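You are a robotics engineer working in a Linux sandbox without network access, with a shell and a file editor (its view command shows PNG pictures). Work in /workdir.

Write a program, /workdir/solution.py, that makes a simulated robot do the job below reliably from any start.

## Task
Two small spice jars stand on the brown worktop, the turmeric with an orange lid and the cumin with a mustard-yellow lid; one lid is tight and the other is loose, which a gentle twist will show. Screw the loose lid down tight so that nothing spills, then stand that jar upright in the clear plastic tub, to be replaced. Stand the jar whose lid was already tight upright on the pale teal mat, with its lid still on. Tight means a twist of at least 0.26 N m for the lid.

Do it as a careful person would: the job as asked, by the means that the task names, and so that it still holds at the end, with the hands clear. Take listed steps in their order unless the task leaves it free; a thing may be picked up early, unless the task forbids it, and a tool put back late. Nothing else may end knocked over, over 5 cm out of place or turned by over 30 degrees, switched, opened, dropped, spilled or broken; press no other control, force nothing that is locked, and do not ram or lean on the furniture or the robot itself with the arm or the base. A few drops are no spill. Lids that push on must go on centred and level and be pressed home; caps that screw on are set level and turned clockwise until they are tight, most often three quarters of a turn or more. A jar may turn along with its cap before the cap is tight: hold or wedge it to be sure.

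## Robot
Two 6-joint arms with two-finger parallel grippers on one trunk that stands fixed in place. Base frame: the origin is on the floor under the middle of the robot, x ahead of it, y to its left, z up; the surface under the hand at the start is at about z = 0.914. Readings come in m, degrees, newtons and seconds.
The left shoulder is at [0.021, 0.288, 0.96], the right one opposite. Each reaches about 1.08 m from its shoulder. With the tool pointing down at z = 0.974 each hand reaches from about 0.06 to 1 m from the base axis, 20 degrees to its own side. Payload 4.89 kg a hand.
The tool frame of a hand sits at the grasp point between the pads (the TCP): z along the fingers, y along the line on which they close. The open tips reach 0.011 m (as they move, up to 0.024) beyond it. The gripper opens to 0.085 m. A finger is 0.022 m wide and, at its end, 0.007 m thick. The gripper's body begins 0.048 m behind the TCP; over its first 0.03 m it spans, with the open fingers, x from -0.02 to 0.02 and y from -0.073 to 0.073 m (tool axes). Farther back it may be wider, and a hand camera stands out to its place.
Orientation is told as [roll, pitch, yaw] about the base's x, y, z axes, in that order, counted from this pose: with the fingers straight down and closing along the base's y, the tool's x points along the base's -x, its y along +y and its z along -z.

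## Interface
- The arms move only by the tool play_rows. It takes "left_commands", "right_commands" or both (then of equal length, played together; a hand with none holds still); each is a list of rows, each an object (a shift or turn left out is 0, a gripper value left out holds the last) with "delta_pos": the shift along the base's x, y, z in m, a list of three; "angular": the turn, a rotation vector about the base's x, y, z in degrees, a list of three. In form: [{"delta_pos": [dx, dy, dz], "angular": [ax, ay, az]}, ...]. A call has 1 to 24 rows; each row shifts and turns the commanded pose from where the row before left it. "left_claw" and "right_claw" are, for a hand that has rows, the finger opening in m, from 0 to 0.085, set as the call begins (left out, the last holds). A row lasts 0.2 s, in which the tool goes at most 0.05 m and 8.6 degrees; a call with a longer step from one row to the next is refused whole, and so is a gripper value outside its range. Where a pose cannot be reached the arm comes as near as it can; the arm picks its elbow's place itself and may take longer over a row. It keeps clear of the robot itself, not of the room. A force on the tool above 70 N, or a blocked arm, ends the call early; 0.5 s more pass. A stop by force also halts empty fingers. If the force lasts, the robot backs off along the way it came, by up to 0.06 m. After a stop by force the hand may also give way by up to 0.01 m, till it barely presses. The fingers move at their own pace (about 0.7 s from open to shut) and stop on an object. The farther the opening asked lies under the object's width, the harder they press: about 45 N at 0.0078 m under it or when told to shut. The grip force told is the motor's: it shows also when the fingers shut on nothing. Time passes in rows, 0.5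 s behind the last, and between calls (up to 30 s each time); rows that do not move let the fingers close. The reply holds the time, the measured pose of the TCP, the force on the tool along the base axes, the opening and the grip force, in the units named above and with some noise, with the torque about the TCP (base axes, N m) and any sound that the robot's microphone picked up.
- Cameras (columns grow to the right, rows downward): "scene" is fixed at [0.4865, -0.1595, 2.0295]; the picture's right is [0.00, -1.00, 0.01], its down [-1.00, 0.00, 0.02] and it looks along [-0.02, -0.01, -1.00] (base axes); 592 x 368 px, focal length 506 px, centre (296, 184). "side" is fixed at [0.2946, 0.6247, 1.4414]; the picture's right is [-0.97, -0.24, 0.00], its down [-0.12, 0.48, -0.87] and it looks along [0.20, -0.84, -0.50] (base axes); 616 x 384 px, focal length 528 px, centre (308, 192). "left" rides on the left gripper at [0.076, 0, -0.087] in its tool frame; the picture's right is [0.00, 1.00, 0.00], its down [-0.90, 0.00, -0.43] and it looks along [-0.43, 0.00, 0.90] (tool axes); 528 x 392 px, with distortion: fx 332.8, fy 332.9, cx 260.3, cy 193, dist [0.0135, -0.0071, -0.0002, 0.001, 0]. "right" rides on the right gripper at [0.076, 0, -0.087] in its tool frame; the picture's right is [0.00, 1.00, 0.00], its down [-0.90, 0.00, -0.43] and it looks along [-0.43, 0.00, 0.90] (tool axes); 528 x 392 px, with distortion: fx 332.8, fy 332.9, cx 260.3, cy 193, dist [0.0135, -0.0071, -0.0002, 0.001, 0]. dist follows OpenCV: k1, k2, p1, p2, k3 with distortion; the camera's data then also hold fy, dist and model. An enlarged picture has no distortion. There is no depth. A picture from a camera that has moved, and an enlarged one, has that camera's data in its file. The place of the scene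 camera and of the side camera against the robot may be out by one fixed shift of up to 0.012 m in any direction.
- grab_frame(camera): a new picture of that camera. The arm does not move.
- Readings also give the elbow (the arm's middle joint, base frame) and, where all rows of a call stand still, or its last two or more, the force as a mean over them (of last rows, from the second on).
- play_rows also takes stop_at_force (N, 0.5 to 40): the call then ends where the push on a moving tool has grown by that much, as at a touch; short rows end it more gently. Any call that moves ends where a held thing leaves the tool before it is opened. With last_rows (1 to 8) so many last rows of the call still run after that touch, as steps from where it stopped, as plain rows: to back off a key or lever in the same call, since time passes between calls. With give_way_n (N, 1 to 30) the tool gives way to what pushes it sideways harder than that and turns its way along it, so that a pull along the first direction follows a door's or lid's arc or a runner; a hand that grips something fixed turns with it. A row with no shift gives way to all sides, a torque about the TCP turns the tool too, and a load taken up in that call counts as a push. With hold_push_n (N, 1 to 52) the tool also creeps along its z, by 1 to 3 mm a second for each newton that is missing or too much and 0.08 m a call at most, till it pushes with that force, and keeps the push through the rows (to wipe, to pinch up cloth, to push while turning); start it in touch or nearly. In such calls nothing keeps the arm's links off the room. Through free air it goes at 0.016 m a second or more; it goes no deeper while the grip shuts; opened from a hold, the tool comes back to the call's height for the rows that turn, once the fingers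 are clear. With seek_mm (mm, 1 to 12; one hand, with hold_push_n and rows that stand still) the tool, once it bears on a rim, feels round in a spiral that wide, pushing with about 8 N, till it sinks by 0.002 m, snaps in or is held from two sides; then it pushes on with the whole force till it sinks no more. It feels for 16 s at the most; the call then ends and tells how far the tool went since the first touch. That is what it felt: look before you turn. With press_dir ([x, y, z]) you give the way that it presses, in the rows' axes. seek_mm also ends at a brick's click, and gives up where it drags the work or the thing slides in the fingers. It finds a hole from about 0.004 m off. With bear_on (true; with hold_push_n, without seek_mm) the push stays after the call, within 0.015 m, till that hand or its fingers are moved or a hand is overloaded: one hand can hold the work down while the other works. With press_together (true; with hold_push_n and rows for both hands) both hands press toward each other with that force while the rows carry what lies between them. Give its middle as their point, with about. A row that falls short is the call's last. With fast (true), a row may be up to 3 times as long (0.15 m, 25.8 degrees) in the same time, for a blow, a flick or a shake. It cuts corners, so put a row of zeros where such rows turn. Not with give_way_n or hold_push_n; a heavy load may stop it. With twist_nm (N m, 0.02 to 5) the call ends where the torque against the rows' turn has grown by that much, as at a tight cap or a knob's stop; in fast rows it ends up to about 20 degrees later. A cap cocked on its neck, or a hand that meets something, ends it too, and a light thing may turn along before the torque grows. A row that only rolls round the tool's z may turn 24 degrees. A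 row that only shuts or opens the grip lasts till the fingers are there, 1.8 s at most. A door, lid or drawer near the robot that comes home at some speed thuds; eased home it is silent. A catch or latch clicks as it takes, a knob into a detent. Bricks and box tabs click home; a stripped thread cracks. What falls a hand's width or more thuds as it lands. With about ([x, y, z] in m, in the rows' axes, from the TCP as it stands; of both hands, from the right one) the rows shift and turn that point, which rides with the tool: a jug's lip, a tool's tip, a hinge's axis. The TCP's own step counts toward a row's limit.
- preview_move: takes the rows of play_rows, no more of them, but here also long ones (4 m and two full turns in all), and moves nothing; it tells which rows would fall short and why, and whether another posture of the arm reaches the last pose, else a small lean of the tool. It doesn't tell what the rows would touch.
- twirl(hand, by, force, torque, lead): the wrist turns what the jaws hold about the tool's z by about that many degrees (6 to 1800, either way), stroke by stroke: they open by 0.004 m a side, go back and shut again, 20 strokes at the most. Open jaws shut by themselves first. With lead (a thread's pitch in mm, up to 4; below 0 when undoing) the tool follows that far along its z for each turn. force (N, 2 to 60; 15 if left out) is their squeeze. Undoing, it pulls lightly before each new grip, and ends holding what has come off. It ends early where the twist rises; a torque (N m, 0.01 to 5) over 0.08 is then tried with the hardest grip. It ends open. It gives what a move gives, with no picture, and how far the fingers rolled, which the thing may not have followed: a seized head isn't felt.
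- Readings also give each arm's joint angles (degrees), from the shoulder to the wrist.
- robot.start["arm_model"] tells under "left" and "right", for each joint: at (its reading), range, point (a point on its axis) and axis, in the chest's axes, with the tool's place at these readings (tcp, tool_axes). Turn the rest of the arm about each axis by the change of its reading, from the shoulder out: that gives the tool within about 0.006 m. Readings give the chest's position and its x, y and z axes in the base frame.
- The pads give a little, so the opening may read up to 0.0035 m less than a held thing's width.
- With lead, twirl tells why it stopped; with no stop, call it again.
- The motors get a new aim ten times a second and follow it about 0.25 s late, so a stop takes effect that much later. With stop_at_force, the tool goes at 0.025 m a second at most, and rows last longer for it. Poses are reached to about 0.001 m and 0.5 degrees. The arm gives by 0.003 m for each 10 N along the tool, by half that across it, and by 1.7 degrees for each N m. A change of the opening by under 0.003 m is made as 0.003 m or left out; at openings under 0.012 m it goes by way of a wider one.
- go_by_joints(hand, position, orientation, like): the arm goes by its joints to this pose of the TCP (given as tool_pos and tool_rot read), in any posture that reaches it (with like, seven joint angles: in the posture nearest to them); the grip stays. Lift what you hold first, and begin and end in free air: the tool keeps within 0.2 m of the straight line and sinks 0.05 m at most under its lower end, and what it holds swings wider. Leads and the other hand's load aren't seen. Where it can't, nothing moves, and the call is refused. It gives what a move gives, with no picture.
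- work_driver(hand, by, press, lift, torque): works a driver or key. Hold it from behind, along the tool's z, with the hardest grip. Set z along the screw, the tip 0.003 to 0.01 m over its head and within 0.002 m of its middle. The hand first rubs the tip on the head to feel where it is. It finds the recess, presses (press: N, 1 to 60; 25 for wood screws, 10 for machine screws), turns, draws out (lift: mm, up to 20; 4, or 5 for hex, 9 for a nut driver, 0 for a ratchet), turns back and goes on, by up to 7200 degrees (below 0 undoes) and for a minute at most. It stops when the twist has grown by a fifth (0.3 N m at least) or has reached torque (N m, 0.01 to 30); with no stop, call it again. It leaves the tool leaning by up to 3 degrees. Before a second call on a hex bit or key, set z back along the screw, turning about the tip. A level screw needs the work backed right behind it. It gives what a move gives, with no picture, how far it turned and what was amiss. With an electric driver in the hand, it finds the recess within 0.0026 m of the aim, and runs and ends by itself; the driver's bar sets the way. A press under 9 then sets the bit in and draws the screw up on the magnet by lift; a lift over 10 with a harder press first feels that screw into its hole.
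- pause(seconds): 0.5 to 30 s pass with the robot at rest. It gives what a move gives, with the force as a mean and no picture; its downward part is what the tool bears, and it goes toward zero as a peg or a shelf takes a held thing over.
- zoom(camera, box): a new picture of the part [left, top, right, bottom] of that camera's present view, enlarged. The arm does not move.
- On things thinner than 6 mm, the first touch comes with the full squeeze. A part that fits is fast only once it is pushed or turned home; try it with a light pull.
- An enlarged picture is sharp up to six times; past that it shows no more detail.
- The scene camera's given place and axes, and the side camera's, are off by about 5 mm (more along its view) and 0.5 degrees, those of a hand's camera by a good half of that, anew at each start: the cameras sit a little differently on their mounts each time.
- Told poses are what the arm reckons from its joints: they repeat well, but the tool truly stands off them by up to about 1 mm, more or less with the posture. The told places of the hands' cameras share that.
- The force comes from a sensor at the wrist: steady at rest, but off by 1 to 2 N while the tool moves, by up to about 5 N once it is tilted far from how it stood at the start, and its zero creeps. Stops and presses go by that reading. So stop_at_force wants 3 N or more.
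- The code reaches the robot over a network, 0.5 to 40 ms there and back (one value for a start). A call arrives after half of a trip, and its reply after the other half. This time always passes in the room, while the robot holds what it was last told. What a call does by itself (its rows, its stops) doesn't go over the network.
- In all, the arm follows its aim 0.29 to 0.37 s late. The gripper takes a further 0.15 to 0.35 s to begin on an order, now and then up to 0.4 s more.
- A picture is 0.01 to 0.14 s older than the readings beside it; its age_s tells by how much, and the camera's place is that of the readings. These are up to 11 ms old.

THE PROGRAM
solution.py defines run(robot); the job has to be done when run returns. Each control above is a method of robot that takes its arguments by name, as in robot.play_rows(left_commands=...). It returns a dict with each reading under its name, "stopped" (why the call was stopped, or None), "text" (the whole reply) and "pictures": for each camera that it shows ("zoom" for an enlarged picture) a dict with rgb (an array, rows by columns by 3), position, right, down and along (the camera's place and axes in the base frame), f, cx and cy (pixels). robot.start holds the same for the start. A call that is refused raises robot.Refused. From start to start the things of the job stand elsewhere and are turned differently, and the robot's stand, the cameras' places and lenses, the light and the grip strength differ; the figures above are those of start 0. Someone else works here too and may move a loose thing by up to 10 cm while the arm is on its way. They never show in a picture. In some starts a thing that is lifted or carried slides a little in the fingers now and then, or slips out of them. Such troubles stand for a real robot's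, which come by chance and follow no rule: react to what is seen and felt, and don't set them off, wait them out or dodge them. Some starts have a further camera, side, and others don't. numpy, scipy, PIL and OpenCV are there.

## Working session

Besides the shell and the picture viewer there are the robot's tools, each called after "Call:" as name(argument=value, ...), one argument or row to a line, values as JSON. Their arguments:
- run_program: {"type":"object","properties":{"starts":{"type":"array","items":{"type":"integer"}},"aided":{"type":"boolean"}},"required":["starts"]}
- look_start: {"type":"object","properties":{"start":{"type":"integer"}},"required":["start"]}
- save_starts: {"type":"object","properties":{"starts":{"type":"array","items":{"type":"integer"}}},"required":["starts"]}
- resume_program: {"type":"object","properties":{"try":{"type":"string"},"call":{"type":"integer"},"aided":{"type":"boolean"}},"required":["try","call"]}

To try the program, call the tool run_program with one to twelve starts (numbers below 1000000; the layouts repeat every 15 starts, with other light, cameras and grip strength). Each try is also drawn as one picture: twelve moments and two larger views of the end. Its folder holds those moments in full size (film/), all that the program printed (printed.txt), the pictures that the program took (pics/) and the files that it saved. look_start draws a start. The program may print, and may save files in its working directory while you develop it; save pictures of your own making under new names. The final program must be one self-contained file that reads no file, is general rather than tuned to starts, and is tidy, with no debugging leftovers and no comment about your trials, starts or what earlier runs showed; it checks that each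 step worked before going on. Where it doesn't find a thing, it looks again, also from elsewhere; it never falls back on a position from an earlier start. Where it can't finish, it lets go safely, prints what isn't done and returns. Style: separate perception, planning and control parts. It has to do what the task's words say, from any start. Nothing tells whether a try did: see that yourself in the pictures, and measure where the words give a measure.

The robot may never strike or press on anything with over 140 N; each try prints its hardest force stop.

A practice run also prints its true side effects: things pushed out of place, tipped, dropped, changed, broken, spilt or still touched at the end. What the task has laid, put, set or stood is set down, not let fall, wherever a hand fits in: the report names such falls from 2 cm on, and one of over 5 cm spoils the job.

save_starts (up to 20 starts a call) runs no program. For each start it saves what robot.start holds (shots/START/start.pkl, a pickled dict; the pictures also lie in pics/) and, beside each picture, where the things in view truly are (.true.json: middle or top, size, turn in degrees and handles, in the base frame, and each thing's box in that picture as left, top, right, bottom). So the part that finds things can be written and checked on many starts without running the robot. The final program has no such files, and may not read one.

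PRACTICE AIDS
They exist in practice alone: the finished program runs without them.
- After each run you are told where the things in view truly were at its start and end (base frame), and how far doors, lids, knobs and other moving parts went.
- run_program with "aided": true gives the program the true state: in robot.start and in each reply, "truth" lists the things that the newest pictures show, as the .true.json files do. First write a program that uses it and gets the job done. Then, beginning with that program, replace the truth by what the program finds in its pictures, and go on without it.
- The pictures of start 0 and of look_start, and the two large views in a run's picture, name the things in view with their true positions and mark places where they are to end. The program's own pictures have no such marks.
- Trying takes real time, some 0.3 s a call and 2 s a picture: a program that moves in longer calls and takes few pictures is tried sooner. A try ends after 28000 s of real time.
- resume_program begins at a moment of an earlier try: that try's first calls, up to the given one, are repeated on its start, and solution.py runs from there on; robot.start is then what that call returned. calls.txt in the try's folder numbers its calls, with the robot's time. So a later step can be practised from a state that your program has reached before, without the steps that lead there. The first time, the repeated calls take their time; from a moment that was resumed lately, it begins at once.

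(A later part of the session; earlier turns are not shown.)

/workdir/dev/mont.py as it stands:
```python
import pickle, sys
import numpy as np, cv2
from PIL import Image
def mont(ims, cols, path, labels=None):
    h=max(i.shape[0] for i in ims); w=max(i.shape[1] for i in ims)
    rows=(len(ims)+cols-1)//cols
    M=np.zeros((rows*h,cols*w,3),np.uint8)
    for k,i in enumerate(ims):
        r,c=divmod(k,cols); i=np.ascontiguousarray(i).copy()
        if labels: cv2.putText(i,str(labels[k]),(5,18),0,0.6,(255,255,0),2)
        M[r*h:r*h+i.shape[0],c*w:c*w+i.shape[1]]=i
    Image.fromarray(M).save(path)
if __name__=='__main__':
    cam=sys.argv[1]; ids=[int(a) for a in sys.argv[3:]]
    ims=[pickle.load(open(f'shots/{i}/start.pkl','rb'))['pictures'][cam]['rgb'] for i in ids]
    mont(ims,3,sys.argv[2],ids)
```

```bash
cd /workdir; for s in 1 4; do echo == $s; grep -n -E "^(grip|lift|carry|lower|front|beside|look (A|B)held right)" runs/005_start$s/printed.txt | cut -c1-190; done; echo; grep -E "^(look B(pre|hover)|pre|hover|survey|look survey2 right)" runs/005_start2/printed.txt | cut -c1-200; grep -h -A1 "^twist" runs/005_start[123]/printed.txt | cut -c1-100; grep -h "|" runs/005_start*/printed.txt | cut -c1-150
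```

```text
== 1
13:grip 17.5 [0.5798, 0.0499, 0.9847] F [-0.2, -0.5, 0.8] w 0.042 43.7 [('spi', [0.58, 0.05, 0.964], 15.0, 0), ('spi', [0.512, 0.063, 0.964], -64.0, 0)]  []
14:lift 18.6 [0.5798, 0.0497, 0.9988] F [-0.5, -0.1, -0.9] w 0.0417 44.0 [('spi', [0.58, 0.05, 0.964], 15.0, 0), ('spi', [0.512, 0.063, 0.964], -64.0, 0)]  []
15:look Aheld right 18.6 [0.5798, 0.0497, 0.9988] F [-0.5, -0.1, -0.9] w 0.0417 44.0 [('spi', [0.58, 0.05, 0.964], 15.0, 0), ('spi', [0.512, 0.063, 0.964], -64.0, 0)]  []
17:carry 21.1 [0.5073, -0.1091, 1.0006] F [-0.8, 0.1, -0.3] w 0.0417 44.2 [('spi', [0.507, -0.109, 0.966], -5.0, 0), ('spi', [0.512, 0.063, 0.964], -64.0, 0)]  []
20:lower 22.2 [0.5072, -0.1091, 0.9985] F [-1.1, -0.4, 1.4] w 0.0417 43.2 [('spi', [0.507, -0.109, 0.964], -5.0, 0), ('spi', [0.512, 0.063, 0.964], -64.0, 0)] stopped in row 3 (right hand): 
31:griplid 42.3 [0.507, -0.1094, 1.0211] F [-0.4, -0.8, 0.6] w 0.0384 42.8 [('spi', [0.507, -0.11, 0.964], -5.0, 0), ('spi', [0.512, 0.063, 0.964], -64.0, 0)]  []
35:griplid 57.9 [0.5073, -0.1094, 1.0197] F [-0.8, -0.4, -0.1] w 0.0384 43.0 [('spi', [0.507, -0.11, 0.964], -5.0, 0), ('spi', [0.512, 0.063, 0.964], -64.0, 0)]  []
41:grip 80.7 [0.5066, -0.1098, 0.9858] F [-0.3, -1.5, 1.0] w 0.0429 43.8 [('spi', [0.507, -0.11, 0.964], -6.0, 0), ('spi', [0.512, 0.063, 0.964], -64.0, 0)]  []
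42:lift 81.8 [0.5075, -0.1098, 0.9992] F [0.2, 0.6, -1.5] w 0.0423 43.7 [('spi', [0.508, -0.11, 0.977], -9.0, 0), ('spi', [0.512, 0.063, 0.964], -64.0, 0)]  []
44:beside 83.1 [0.5392, -0.1405, 1.0013] F [-0.2, 0.7, 1.0] w 0.0429 43.2 [('spi', [0.535, -0.139, 0.965], -22.0, 4), ('spi', [0.512, 0.063, 0.964], -64.0, 0)]  []
52:lower 89.4 [0.5411, -0.2499, 1.0053] F [-0.6, 0.0, 2.0] w 0.0429 43.6 [('spi', [0.536, -0.249, 0.969], -22.0, 4), ('spi', [0.512, 0.063, 0.964], -64.0, 0)] stopped in row 13 (right hand):
67:grip 103.5 [0.5118, 0.0631, 0.9844] F [-0.5, -0.9, 0.7] w 0.0429 43.6 [('spi', [0.535, -0.245, 0.968], -22.0, 0), ('spi', [0.512, 0.063, 0.964], -64.0, 0)]  []
68:lift 104.5 [0.5117, 0.0622, 0.9994] F [-0.7, -0.2, -0.8] w 0.0429 43.6 [('spi', [0.535, -0.245, 0.968], -22.0, 0), ('spi', [0.512, 0.062, 0.979], -64.0, 0)]  []
69:look Bheld right 104.5 [0.5117, 0.0622, 0.9994] F [-0.7, -0.2, -0.8] w 0.0429 43.6 [('spi', [0.535, -0.245, 0.968], -22.0, 0), ('spi', [0.512, 0.062, 0.979], -64.0, 0)]  []
71:front 105.9 [0.5523, 0.0634, 1.0006] F [-0.6, 0.0, -0.2] w 0.0429 43.6 [('spi', [0.535, -0.245, 0.968], -22.0, 0), ('spi', [0.553, 0.064, 0.98], -64.0, 0)]  []
72:front 108.6 [0.5517, -0.1293, 0.9993] F [-0.1, -0.1, -0.9] w 0.0429 44.2 [('spi', [0.535, -0.245, 0.968], -22.0, 0), ('spi', [0.552, -0.13, 0.979], -64.0, 1)]  []
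80:lower 118.1 [0.5673, -0.3896, 0.9904] F [0.5, 0.1, 1.3] w 0.0429 43.4 [('spi', [0.535, -0.245, 0.968], -22.0, 0), ('spi', [0.568, -0.39, 0.97], -64.0, 1)] stopped in row 9 (right hand): t
== 4
13:grip 17.0 [0.6259, -0.0201, 0.9845] F [0.1, -0.2, 0.7] w 0.0423 39.5 [('spi', [0.626, -0.02, 0.964], 165.0, 0), ('spi', [0.709, -0.03, 0.964], 115.0, 0)]  []
14:lift 18.0 [0.6257, -0.0203, 1.0003] F [-0.2, -0.2, -1.8] w 0.0423 39.9 [('spi', [0.626, -0.02, 0.98], 165.0, 0), ('spi', [0.709, -0.03, 0.964], 115.0, 0)]  []
15:look Aheld right 18.0 [0.6257, -0.0203, 1.0003] F [-0.2, -0.2, -1.8] w 0.0423 39.9 [('spi', [0.626, -0.02, 0.98], 165.0, 0), ('spi', [0.709, -0.03, 0.964], 115.0, 0)]  []
17:carry 19.5 [0.5566, -0.02, 0.9996] F [0.4, 0.1, -1.6] w 0.0423 39.5 [('spi', [0.556, -0.02, 0.979], 145.0, 0), ('spi', [0.709, -0.03, 0.964], 115.0, 0)]  []
20:lower 21.2 [0.5565, -0.0198, 0.9847] F [0.3, 0.1, 0.6] w 0.042 40.1 [('spi', [0.557, -0.02, 0.964], 145.0, 0), ('spi', [0.709, -0.03, 0.964], 115.0, 0)] stopped in row 6 (right hand): the
31:griplid 39.7 [0.5569, -0.0197, 1.0207] F [-0.2, 0.0, 0.2] w 0.0388 31.5 [('spi', [0.556, -0.02, 0.964], 145.0, 0), ('spi', [0.709, -0.03, 0.964], 115.0, 0)]  []
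35:griplid 54.5 [0.5569, -0.0198, 1.0196] F [-0.7, -0.3, 0.5] w 0.0388 31.8 [('spi', [0.557, -0.02, 0.964], 145.0, 0), ('spi', [0.709, -0.03, 0.964], 115.0, 0)]  []
41:grip 75.4 [0.5571, -0.02, 0.9855] F [0.6, 0.1, 0.5] w 0.0428 39.9 [('spi', [0.556, -0.019, 0.964], 144.0, 0), ('spi', [0.709, -0.03, 0.964], 115.0, 0)]  []
42:lift 76.5 [0.557, -0.0197, 1.0001] F [0.1, -0.1, -1.8] w 0.0428 39.8 [('spi', [0.556, -0.02, 0.979], 144.0, 0), ('spi', [0.709, -0.03, 0.964], 115.0, 0)]  []
44:beside 78.5 [0.5901, -0.14, 1.0002] F [-0.2, -0.1, -1.8] w 0.0428 39.8 [('spi', [0.589, -0.14, 0.979], 144.0, 0), ('spi', [0.709, -0.03, 0.964], 115.0, 0)]  []
52:lower 85.3 [0.5905, -0.2497, 0.9897] F [0.4, 0.2, 1.1] w 0.0423 40.2 [('spi', [0.59, -0.249, 0.968], 140.0, 0), ('spi', [0.709, -0.03, 0.964], 115.0, 0)] stopped in row 16 (right hand): t
67:grip 99.6 [0.7084, -0.0299, 0.9841] F [0.2, 0.2, 0.2] w 0.0428 39.8 [('spi', [0.59, -0.249, 0.968], 140.0, 0), ('spi', [0.709, -0.029, 0.964], 115.0, 0)]  []
68:lift 100.6 [0.7097, -0.0296, 1.001] F [0.1, 0.1, -0.3] w 0.0423 10.3 [('spi', [0.59, -0.249, 0.968], 140.0, 0), ('spi', [0.71, -0.029, 0.964], 111.0, 0)]  []
69:look Bheld right 100.6 [0.7097, -0.0296, 1.001] F [0.1, 0.1, -0.3] w 0.0423 10.3 [('spi', [0.59, -0.249, 0.968], 140.0, 0), ('spi', [0.71, -0.029, 0.964], 111.0, 0)]  []
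71:front 102.5 [0.6009, -0.0301, 1.0011] F [2.2, 0.0, 4.4] w 0.0423 39.7 [('spi', [0.59, -0.249, 0.968], 140.0, 0), ('spi', [0.602, -0.03, 0.964], 111.0, 0)]  []
72:front 104.1 [0.6011, -0.129, 1.001] F [-0.6, 2.8, 7.6] w 0.0423 40.1 [('spi', [0.59, -0.249, 0.968], 140.0, 0), ('spi', [0.602, -0.129, 0.964], 111.0, 0)]  []
80:lower 112.5 [0.6174, -0.3894, 1.0071] F [0.1, 0.0, 1.7] w 0.0423 40.0 [('spi', [0.59, -0.249, 0.968], 140.0, 0), ('spi', [0.618, -0.389, 0.97], 111.0, 0)] stopped in row 5 (right hand): t

survey 9.2 [0.5, -0.0599, 1.17] F [0.1, 0.3, 0.1] w 0.0851 0.0 [('spi', [0.716, 0.055, 0.964], 124.0, 0), ('spi', [0.497, -0.038, 0.964], 145.0, 0)]  []
pre 11.1 [0.5623, 0.0543, 1.0902] F [0.1, 0.1, 0.6] w 0.0703 0.0 [('spi', [0.716, 0.055, 0.964], 124.0, 0), ('spi', [0.497, -0.038, 0.964], 145.0, 0)]  []
hover 13.0 [0.7161, 0.0545, 1.055] F [-0.2, 0.0, 0.1] w 0.0703 0.1 [('spi', [0.716, 0.055, 0.964], 124.0, 0), ('spi', [0.497, -0.038, 0.964], 145.0, 0)]  []
survey 94.1 [0.4999, -0.0596, 1.1694] F [0.6, -0.1, -0.3] w 0.07 0.0 [('spi', [0.54, -0.25, 0.968], 105.0, 0), ('spi', [0.485, -0.066, 0.964], 94.0, 0)]  []
look survey2 right 94.1 [0.4999, -0.0596, 1.1694] F [0.6, -0.1, -0.3] w 0.07 0.0 [('spi', [0.54, -0.25, 0.968], 105.0, 0), ('spi', [0.485, -0.066, 0.964], 94.0, 0)]  []
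pre 95.6 [0.4454, -0.0667, 1.0912] F [0.2, 0.1, 0.1] w 0.07 0.1 [('spi', [0.54, -0.25, 0.968], 105.0, 0), ('spi', [0.485, -0.066, 0.964], 94.0, 0)]  []
look Bpre right 95.6 [0.4454, -0.0667, 1.0912] F [0.2, 0.1, 0.1] w 0.07 0.1 [('spi', [0.54, -0.25, 0.968], 105.0, 0), ('spi', [0.485, -0.066, 0.964], 94.0, 0)]  []
hover 96.6 [0.4844, -0.0658, 1.0549] F [0.2, 0.2, -0.1] w 0.07 0.1 [('spi', [0.54, -0.25, 0.968], 105.0, 0), ('spi', [0.485, -0.066, 0.964], 94.0, 0)]  []
look Bhover right 96.6 [0.4844, -0.0658, 1.0549] F [0.2, 0.2, -0.1] w 0.07 0.1 [('spi', [0.54, -0.25, 0.968], 105.0, 0), ('spi', [0.485, -0.066, 0.964], 94.0, 0)]  []
twist 47.6 [0.5073, -0.1098, 1.0188] F [-1.1, -3.5, 0.3] w 0.0384 43.7 [('spi', [0.507, -0.11, 0.964
[0.0, -0.4, -107.0] [0.05, 0.01, 0.05]
--
twist 59.8 [0.5075, -0.1096, 1.0192] F [-0.3, -0.1, 0.4] w 0.0384 42.9 [('spi', [0.507, -0.11, 0.964
[0.0, -0.2, 55.7] [-0.02, -0.03, -0.22]
--
twist 46.8 [0.5066, 0.0791, 1.0191] F [0.4, -3.8, 0.0] w 0.0388 39.2 [('spi', [0.507, 0.08, 0.964], 
[-0.1, -0.4, -107.3] [-0.23, 0.03, 0.05]
--
twist 58.5 [0.507, 0.0802, 1.0188] F [0.3, 0.6, 0.7] w 0.0385 38.9 [('spi', [0.506, 0.079, 0.964], 1
[0.0, 0.0, 56.8] [0.02, -0.07, -0.23]
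--
twist 46.7 [0.4575, -0.0201, 1.0194] F [2.0, -4.2, 0.1] w 0.0387 36.4 [('spi', [0.458, -0.019, 0.964
[0.0, 0.0, -107.7] [0.0, -0.11, 0.02]
--
twist 58.7 [0.4583, -0.0197, 1.0183] F [0.2, 0.3, 0.1] w 0.0387 29.8 [('spi', [0.457, -0.02, 0.964],
[-0.2, -0.1, 55.7] [0.03, -0.05, -0.23]
55.0 0.24 | 52.8 0.27 | 50.8 0.32 | 49.0 0.35 | 47.0 0.39 | 45.1 0.43 | look tight left 69.3 [0.5074, -0.1097, 1.0191] F [0.1, 0.3, 0.6] w 0.0705 0.1 
55.8 0.25 | 53.6 0.28 | 51.7 0.31 | 49.8 0.36 | 47.9 0.38 | 46.0 0.43 | look tight left 67.2 [0.5067, 0.08, 1.0187] F [0.4, -0.1, -0.4] w 0.0703 0.1 [
54.8 0.23 | 52.8 0.28 | 50.9 0.32 | 48.9 0.36 | 47.0 0.39 | 45.2 0.42 | look tight left 67.5 [0.4584, -0.0199, 1.0182] F [-0.3, -0.1, 0.2] w 0.0701 0.
40.0 0.24 | 38.0 0.28 | 35.9 0.32 | 33.9 0.35 | 32.1 0.39 | 30.2 0.43 | look tight left 65.3 [0.5566, -0.0202, 1.0186] F [0.1, 0.2, 0.1] w 0.0707 0.1 
53.8 0.18 | 52.0 0.28 | 50.0 0.33 | 48.1 0.36 | 46.2 0.4 | 44.3 0.43 | look tight left 70.8 [0.5562, -0.1106, 1.0179] F [-0.5, 0.3, -0.2] w 0.0699 0.1
54.2 0.23 | 52.1 0.28 | 50.2 0.32 | 48.4 0.35 | 46.5 0.38 | 44.5 0.41 | look tight left 66.6 [0.5069, 0.0199, 1.0191] F [0.1, -0.3, 0.2] w 0.0701 0.1 
```

```bash
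cd /workdir; grep -n -B2 -m1 "0.485, -0.066" runs/005_start2/printed.txt | cut -c1-200; cat > dev/ds.py <<'E'
import pickle,sys,glob
sys.path.insert(0,'/workdir/dev')
from mont import mont
def load(d): return pickle.load(open(d+'/data.pkl','rb'))
if __name__=='__main__':
    D=load(sys.argv[1]); sel=sys.argv[3:]
    x=[d for d in D if not sel or d[0]+':'+d[1] in sel]
    mont([d[2]['rgb'] for d in x],4,sys.argv[2],[d[0]+':'+d[1] for d in x])
E
python3 dev/ds.py runs/005_start1 dev/m1.png survey:left survey:right Apre:right Ahover:right Adown:right Aheld:right Wup:right Wlid:right Wturned:right tubbeside:right tubraised:right tubover:right Tabove:left Tup:right matover:right Gdone:right
```

```text
42-lift 78.3 [0.5069, 0.0799, 0.9997] F [0.1, 0.0, -1.8] w 0.0416 40.3 [('spi', [0.506, 0.08, 0.979], 105.0, 0), ('spi', [0.497, -0.038, 0.964], 145.0, 0)]  []
43-look tubfar right 78.3 [0.5069, 0.0799, 0.9997] F [0.1, 0.0, -1.8] w 0.0416 40.3 [('spi', [0.506, 0.08, 0.979], 105.0, 0), ('spi', [0.497, -0.038, 0.964], 145.0, 0)]  []
44:beside 81.4 [0.5407, -0.1393, 0.9999] F [0.4, 0.6, -1.4] w 0.0416 40.2 [('spi', [0.54, -0.14, 0.979], 105.0, 0), ('spi', [0.485, -0.066, 0.964], 94.0, 0)]  []
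```

View /workdir/dev/m1.png

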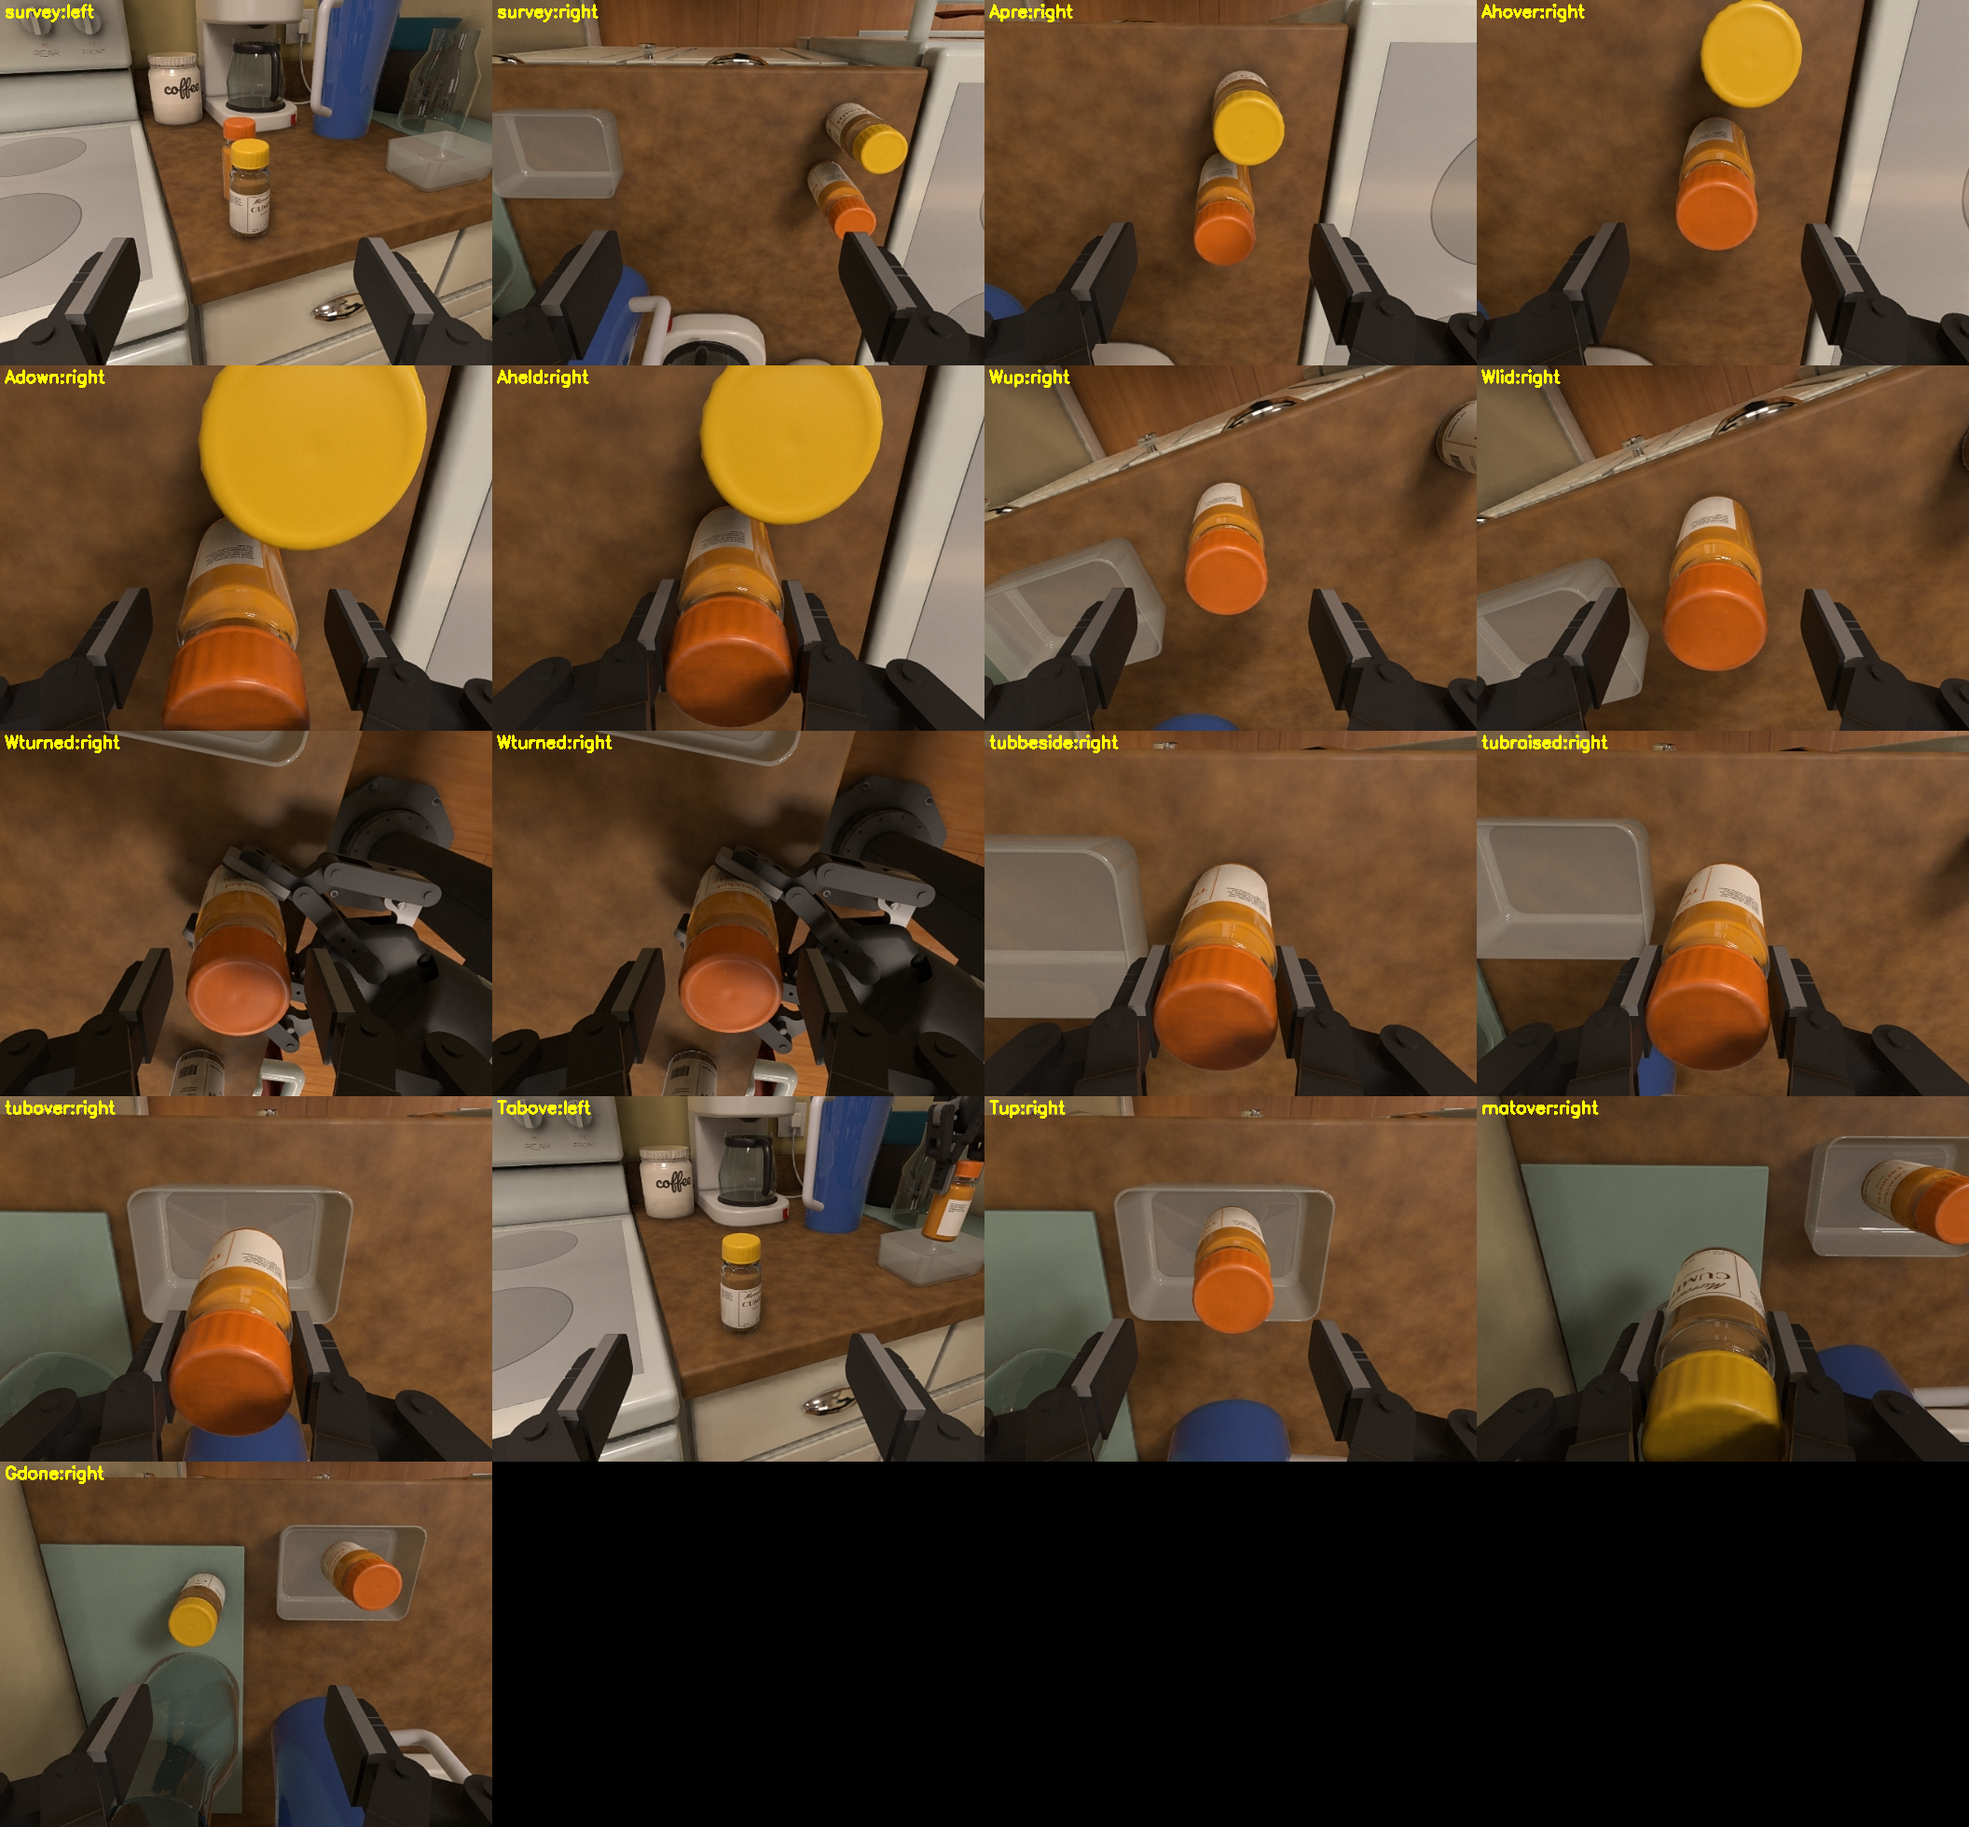

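```bash
cd /workdir; ls; ls dev runs; cat dev/base.py; cat solution.py
```

```text
dev
pics
runs
shots
solution.py
start0
dev:
base.py
ds.py
ev.py
kin.py
m1.png
m2.png
m3.png
mont.py
mp.py
summ.py
tri.py
u_2scene.png
u_4side.png
u_6scene.png
u_6side.png

runs:
002_start0
003_start0
004_start0
005_start1
005_start2
005_start3
005_start4
005_start5
005_start6
import numpy as np, pickle, os
from scipy.spatial.transform import Rotation as Rot
np.set_printoptions(precision=4,suppress=True,linewidth=170)
R0=np.diag([-1.,1,-1])
def down_R(yaw): return Rot.from_euler('z',yaw,degrees=True).as_matrix()@R0
def side_R(psi,tilt=3):
    psi,tilt=np.radians([psi,tilt])
    z=np.array([np.cos(psi)*np.cos(tilt),np.sin(psi)*np.cos(tilt),-np.sin(tilt)])
    y=np.array([np.sin(psi),-np.cos(psi),0]); return np.c_[np.cross(y,z),y,z]
def rpy(M): return [float(a) for a in Rot.from_matrix(M@R0).as_euler('xyz',degrees=True)]
class B:
    def __init__(s,robot): s.r=robot; s.last=robot.start
    def call(s,name,show=False,**k):
        o=getattr(s.r,name)(**k)
        if 'left_tool_pos' in o and 'right_tool_pos' in o: s.last=o
        elif 'left_tool_pos' in o or 'right_tool_pos' in o: s.last={**s.last,**o}
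        if show: print('---',name,'\n',o['text'],'\n keys',list(o),'pics',list(o.get('pictures',{})))
        return o
    def pose(s,h): return np.array(s.last[h+'_tool_pos']), Rot.from_euler('xyz',s.last[h+'_tool_rot'],degrees=True).as_matrix()@R0
    def rep(s,h,tag=''):
        l=s.last; print(tag,h,'t',l['t'],l[h+'_tool_pos'],l[h+'_tool_rot'],'F',l[h+'_wrist_force'],'T',l[h+'_ft_torque'],'w',l[h+'_width'],l[h+'_grip_force'],'stop',l['stopped'])
    def move(s,h,p=None,M=None,step=.03,turn=8,claw=None,show=False,**k):
        P,Q=s.pose(h); d=np.zeros(3) if p is None else np.array(p)-P
        a=np.zeros(3) if M is None else Rot.from_matrix(M@Q.T).as_rotvec(degrees=True)
        n=int(max(1,np.ceil(np.linalg.norm(d)/step),np.ceil(np.linalg.norm(a)/turn)))
        rows=[{'delta_pos':list(map(float,d/n)),'angular':list(map(float,a/n))}]*n
        if claw is not None: k[h+'_claw']=claw
        for i in range(0,n,24):
            o=s.call('play_rows',show=show,**{h+'_commands':rows[i:i+24]},**k)
            if o['stopped']: break
        s.rep(h,'move'); return o
    def grip(s,h,w,n=1,show=False):
        o=s.call('play_rows',show=show,**{h+'_commands':[{}]*n,h+'_claw':w}); s.rep(h,'grip'); return o
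def jars(o):
    return [t for t in o['truth'] if t['name'] in('lid','spice jar') and t.get('size',[1])[0]<.05]
def js(o):
    return [(t['name'][:3],t['centre'],t['yaw'],t['tilt']) for t in jars(o)] if 'truth' in o else None
import numpy as np, pickle, os
from scipy.spatial.transform import Rotation as Rot
np.set_printoptions(precision=4,suppress=True,linewidth=170)
R0=np.diag([-1.,1,-1])
def down_R(yaw): return Rot.from_euler('z',yaw,degrees=True).as_matrix()@R0
def side_R(psi,tilt=3):
    psi,tilt=np.radians([psi,tilt])
    z=np.array([np.cos(psi)*np.cos(tilt),np.sin(psi)*np.cos(tilt),-np.sin(tilt)])
    y=np.array([np.sin(psi),-np.cos(psi),0]); return np.c_[np.cross(y,z),y,z]
def rpy(M): return [float(a) for a in Rot.from_matrix(M@R0).as_euler('xyz',degrees=True)]
class B:
    def __init__(s,robot): s.r=robot; s.last=robot.start
    def call(s,name,show=False,**k):
        o=getattr(s.r,name)(**k)
        if 'left_tool_pos' in o and 'right_tool_pos' in o: s.last=o
        elif 'left_tool_pos' in o or 'right_tool_pos' in o: s.last={**s.last,**o}
        if show: print('---',name,'\n',o['text'],'\n keys',list(o),'pics',list(o.get('pictures',{})))
        return o
    def pose(s,h): return np.array(s.last[h+'_tool_pos']), Rot.from_euler('xyz',s.last[h+'_tool_rot'],degrees=True).as_matrix()@R0
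    def rep(s,h,tag=''):
        l=s.last; print(tag,h,'t',l['t'],l[h+'_tool_pos'],l[h+'_tool_rot'],'F',l[h+'_wrist_force'],'T',l[h+'_ft_torque'],'w',l[h+'_width'],l[h+'_grip_force'],'stop',l['stopped'])
    def move(s,h,p=None,M=None,step=.03,turn=8,claw=None,show=False,**k):
        P,Q=s.pose(h); d=np.zeros(3) if p is None else np.array(p)-P
        a=np.zeros(3) if M is None else Rot.from_matrix(M@Q.T).as_rotvec(degrees=True)
        n=int(max(1,np.ceil(np.linalg.norm(d)/step),np.ceil(np.linalg.norm(a)/turn)))
        rows=[{'delta_pos':list(map(float,d/n)),'angular':list(map(float,a/n))}]*n
        if claw is not None: k[h+'_claw']=claw
        for i in range(0,n,24):
            o=s.call('play_rows',show=show,**{h+'_commands':rows[i:i+24]},**k)
            if o['stopped']: break
        s.rep(h,'move'); return o
    def grip(s,h,w,n=1,show=False):
        o=s.call('play_rows',show=show,**{h+'_commands':[{}]*n,h+'_claw':w}); s.rep(h,'grip'); return o
def jars(o):
    return [t for t in o['truth'] if t['name'] in('lid','spice jar') and t.get('size',[1])[0]<.05]
def js(o):
    return [(t['name'][:3],t['centre'],t['yaw'],t['tilt']) for t in jars(o)] if 'truth' in o else None
DATA=[]
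def run(robot):
    b=B(robot); b.rep=lambda h,tag='':None
    seen={}
    def note(o,tag):
        for t in o.get('truth',[]):
            if 'centre' in t and t['name'] not in('lid','spice jar'):
                if t['name'] in seen and np.abs(np.subtract(seen[t['name']]['centre'],t['centre'])).max()>.003: print('MOVED',t)
                seen[t['name']]=t
        l=b.last
        print(tag,l['t'],l['right_tool_pos'],'F',l['right_wrist_force'],'w',l['right_width'],l['right_grip_force'],[x for x in js(o) if x[0]=='spi'],(o['stopped'] or '')[:90],[x for x in o['text'].split('\n') if 'sound' in x or 'heard' in x])
    def look(tag,cams=('right',)):
        for c in cams:
            o=b.call('grab_frame',camera=c); DATA.append((tag,c,o['pictures'][c],o['truth'],{k:v for k,v in b.last.items() if k not in('pictures','truth','text')})); note(o,'look '+tag+' '+c)
        return o
    def mv(tag,*a,**k):
        o=b.move('right',*a,**k); note(o,tag); return o
    def lids(o): return [np.array(t['centre']) for t in o['truth'] if t['name']=='lid' and t['size'][0]<.05]
    note(robot.start,'start')
    L=sorted(lids(robot.start),key=lambda c:-c[2])
    tub=lambda:np.array(seen['notions tub']['centre'])
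    edge=tub()[0]-.078; psi=-20; M=side_R(psi)
    def near(o,J):
        c=lids(o); return min(c,key=lambda p:np.linalg.norm((p-J)[:2])) if c else J
    def pick(J,O,tag):
        d=O-J; yaw=0
        if np.linalg.norm(d[:2])<.12:
            a=(np.degrees(np.arctan2(d[1],d[0]))+90)%180-90; yaw=0 if abs(a)<40 else a-np.sign(a)*40
        mv('pre',[min(J[0]-.04,edge+.1),J[1],1.09],down_R(yaw),claw=.07); J=near(look(tag+'pre'),J)
        for k in range(3):
            mv('hover',[J[0],J[1],1.055]); J2=near(look(tag+'hover'),J)
            if np.linalg.norm((J2-J)[:2])<.004: break
            J=J2
        mv('down',[J[0],J[1],.985],step=.01,stop_at_force=6); look(tag+'down')
        note(b.grip('right',.03),'grip'); mv('lift',[J[0],J[1],1.0],step=.008); look(tag+'held',('right','left'))
        return J
    def put(p,z,tag):
        look(tag+'above',('right','left'))
        mv('lower',[p[0],p[1],z-.012],step=.005,stop_at_force=4); note(b.grip('right',.07),'open')
    b.move('left',[.33,.28,1.17],step=.045)
    b.call('go_by_joints',hand='left',position=[.32,.14,1.05],orientation=rpy(M),like=[41,17,0,126,53,-111,0])
    look('tubmat')
    mv('survey',[.50,-.06,1.17]); o=look('survey',('scene','left','right'))
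    L=[near(o,l) for l in L]
    J=pick(L[0],L[1],'A'); O=L[1]
    ys=tub()[1]+np.arange(.14,.34,.01)
    def sc(y):
        W=np.array([edge+.045,y]); seg=[W+(J[:2]-W)*s for s in np.linspace(0,.8,9)]
        return min(np.linalg.norm(W-O[:2])-.03,min(np.linalg.norm(s-O[:2]) for s in seg),.1)-.05*abs(y-J[1])
    W=np.array([edge+.045,max(ys,key=sc)])
    mv('carry',[W[0],W[1],1.0],down_R(psi),step=.02); put(W,.985,'W')
    mv('up',[W[0],W[1],1.055]); look('Wup',('right','left')); mv('up',[W[0],W[1],1.021]); look('Wlid')
    b.move('left',np.r_[W,.947]-M[:,2]*.09,M,step=.02); look('Wside',('left',))
    b.move('left',np.r_[W,.947],M,step=.01,stop_at_force=8); b.grip('left',.03); look('Wheld',('right','left'))
    for s in range(3):
        b.move('right',None,down_R(0),claw=.055); b.move('right',[W[0],W[1],1.021-s*.0015],down_R(100)); look('Wturned')
        note(b.grip('right',.03),'griplid')
        o=b.call('play_rows',right_commands=[{'angular':[0,0,-9],'delta_pos':[0,0,-.003*9/360]}]*23,twist_nm=.15); note(o,'twist'); print(b.last['right_tool_rot'],b.last['right_ft_torque'])
        if o['stopped']:
            for i in range(12):
                b.call('play_rows',right_commands=[{'angular':[0,0,-2]},{},{}]); print(b.last['right_tool_rot'][2],b.last['right_ft_torque'][2],end=' | ')
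                if b.last['right_ft_torque'][2]>.4: break
            if b.last['right_ft_torque'][2]>.4: break
        b.grip('right',.055)
    b.grip('right',.07); look('tight',('left',)); b.grip('left',.085); b.move('left',np.r_[W,.96]-M[:,2]*.1,M,step=.02); b.move('left',[.32,.14,1.05])
    mv('back',None,down_R(0))
    mv('down',[W[0],W[1],.985],step=.01,stop_at_force=6); note(b.grip('right',.03),'grip'); mv('lift',[W[0],W[1],1.0],step=.008)
    look('tubfar'); T=tub()
    mv('beside',[T[0],T[1]+.11,1.0],step=.02); look('tubbeside'); T=tub()
    mv('raise',[T[0],T[1]+.11,1.055],step=.02); look('tubraised'); T=tub()
    for k in range(2):
        mv('over',[T[0],T[1],1.055],step=.02); look('tubover')
        if np.linalg.norm(T-tub())<.004: break
        T=tub()
    put(T,.989,'T'); mv('up',[T[0],T[1],1.06]); look('Tup'); mv('up',[T[0],T[1],1.15]); look('Tdone')
    mv('survey',[.50,-.06,1.17]); o=look('survey2',('left','right'))
    J=pick(near(o,O),np.array([9,9,1.]),'B')
    m=np.array(seen['drying mat']['centre']); G=np.array([m[0]-.21+.047,m[1]+.1075-.042])
    mv('front',[edge+.09,J[1],1.0],down_R(0),step=.02); mv('front',[edge+.09,T[1]+.12,1.0],step=.02); mv('raise',[edge+.09,T[1]+.12,1.115],step=.02); look('matraised')
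    mv('over',[G[0],G[1],1.115],step=.02); look('matover'); mv('low',[G[0],G[1],1.02],step=.02)
    put(G,.991,'G'); mv('up',[G[0],G[1],1.06]); look('Gup'); mv('up',[G[0]-.02,G[1]+.04,1.17]); look('Gdone',('right','scene'))
    pickle.dump(DATA,open('data.pkl','wb'))
```

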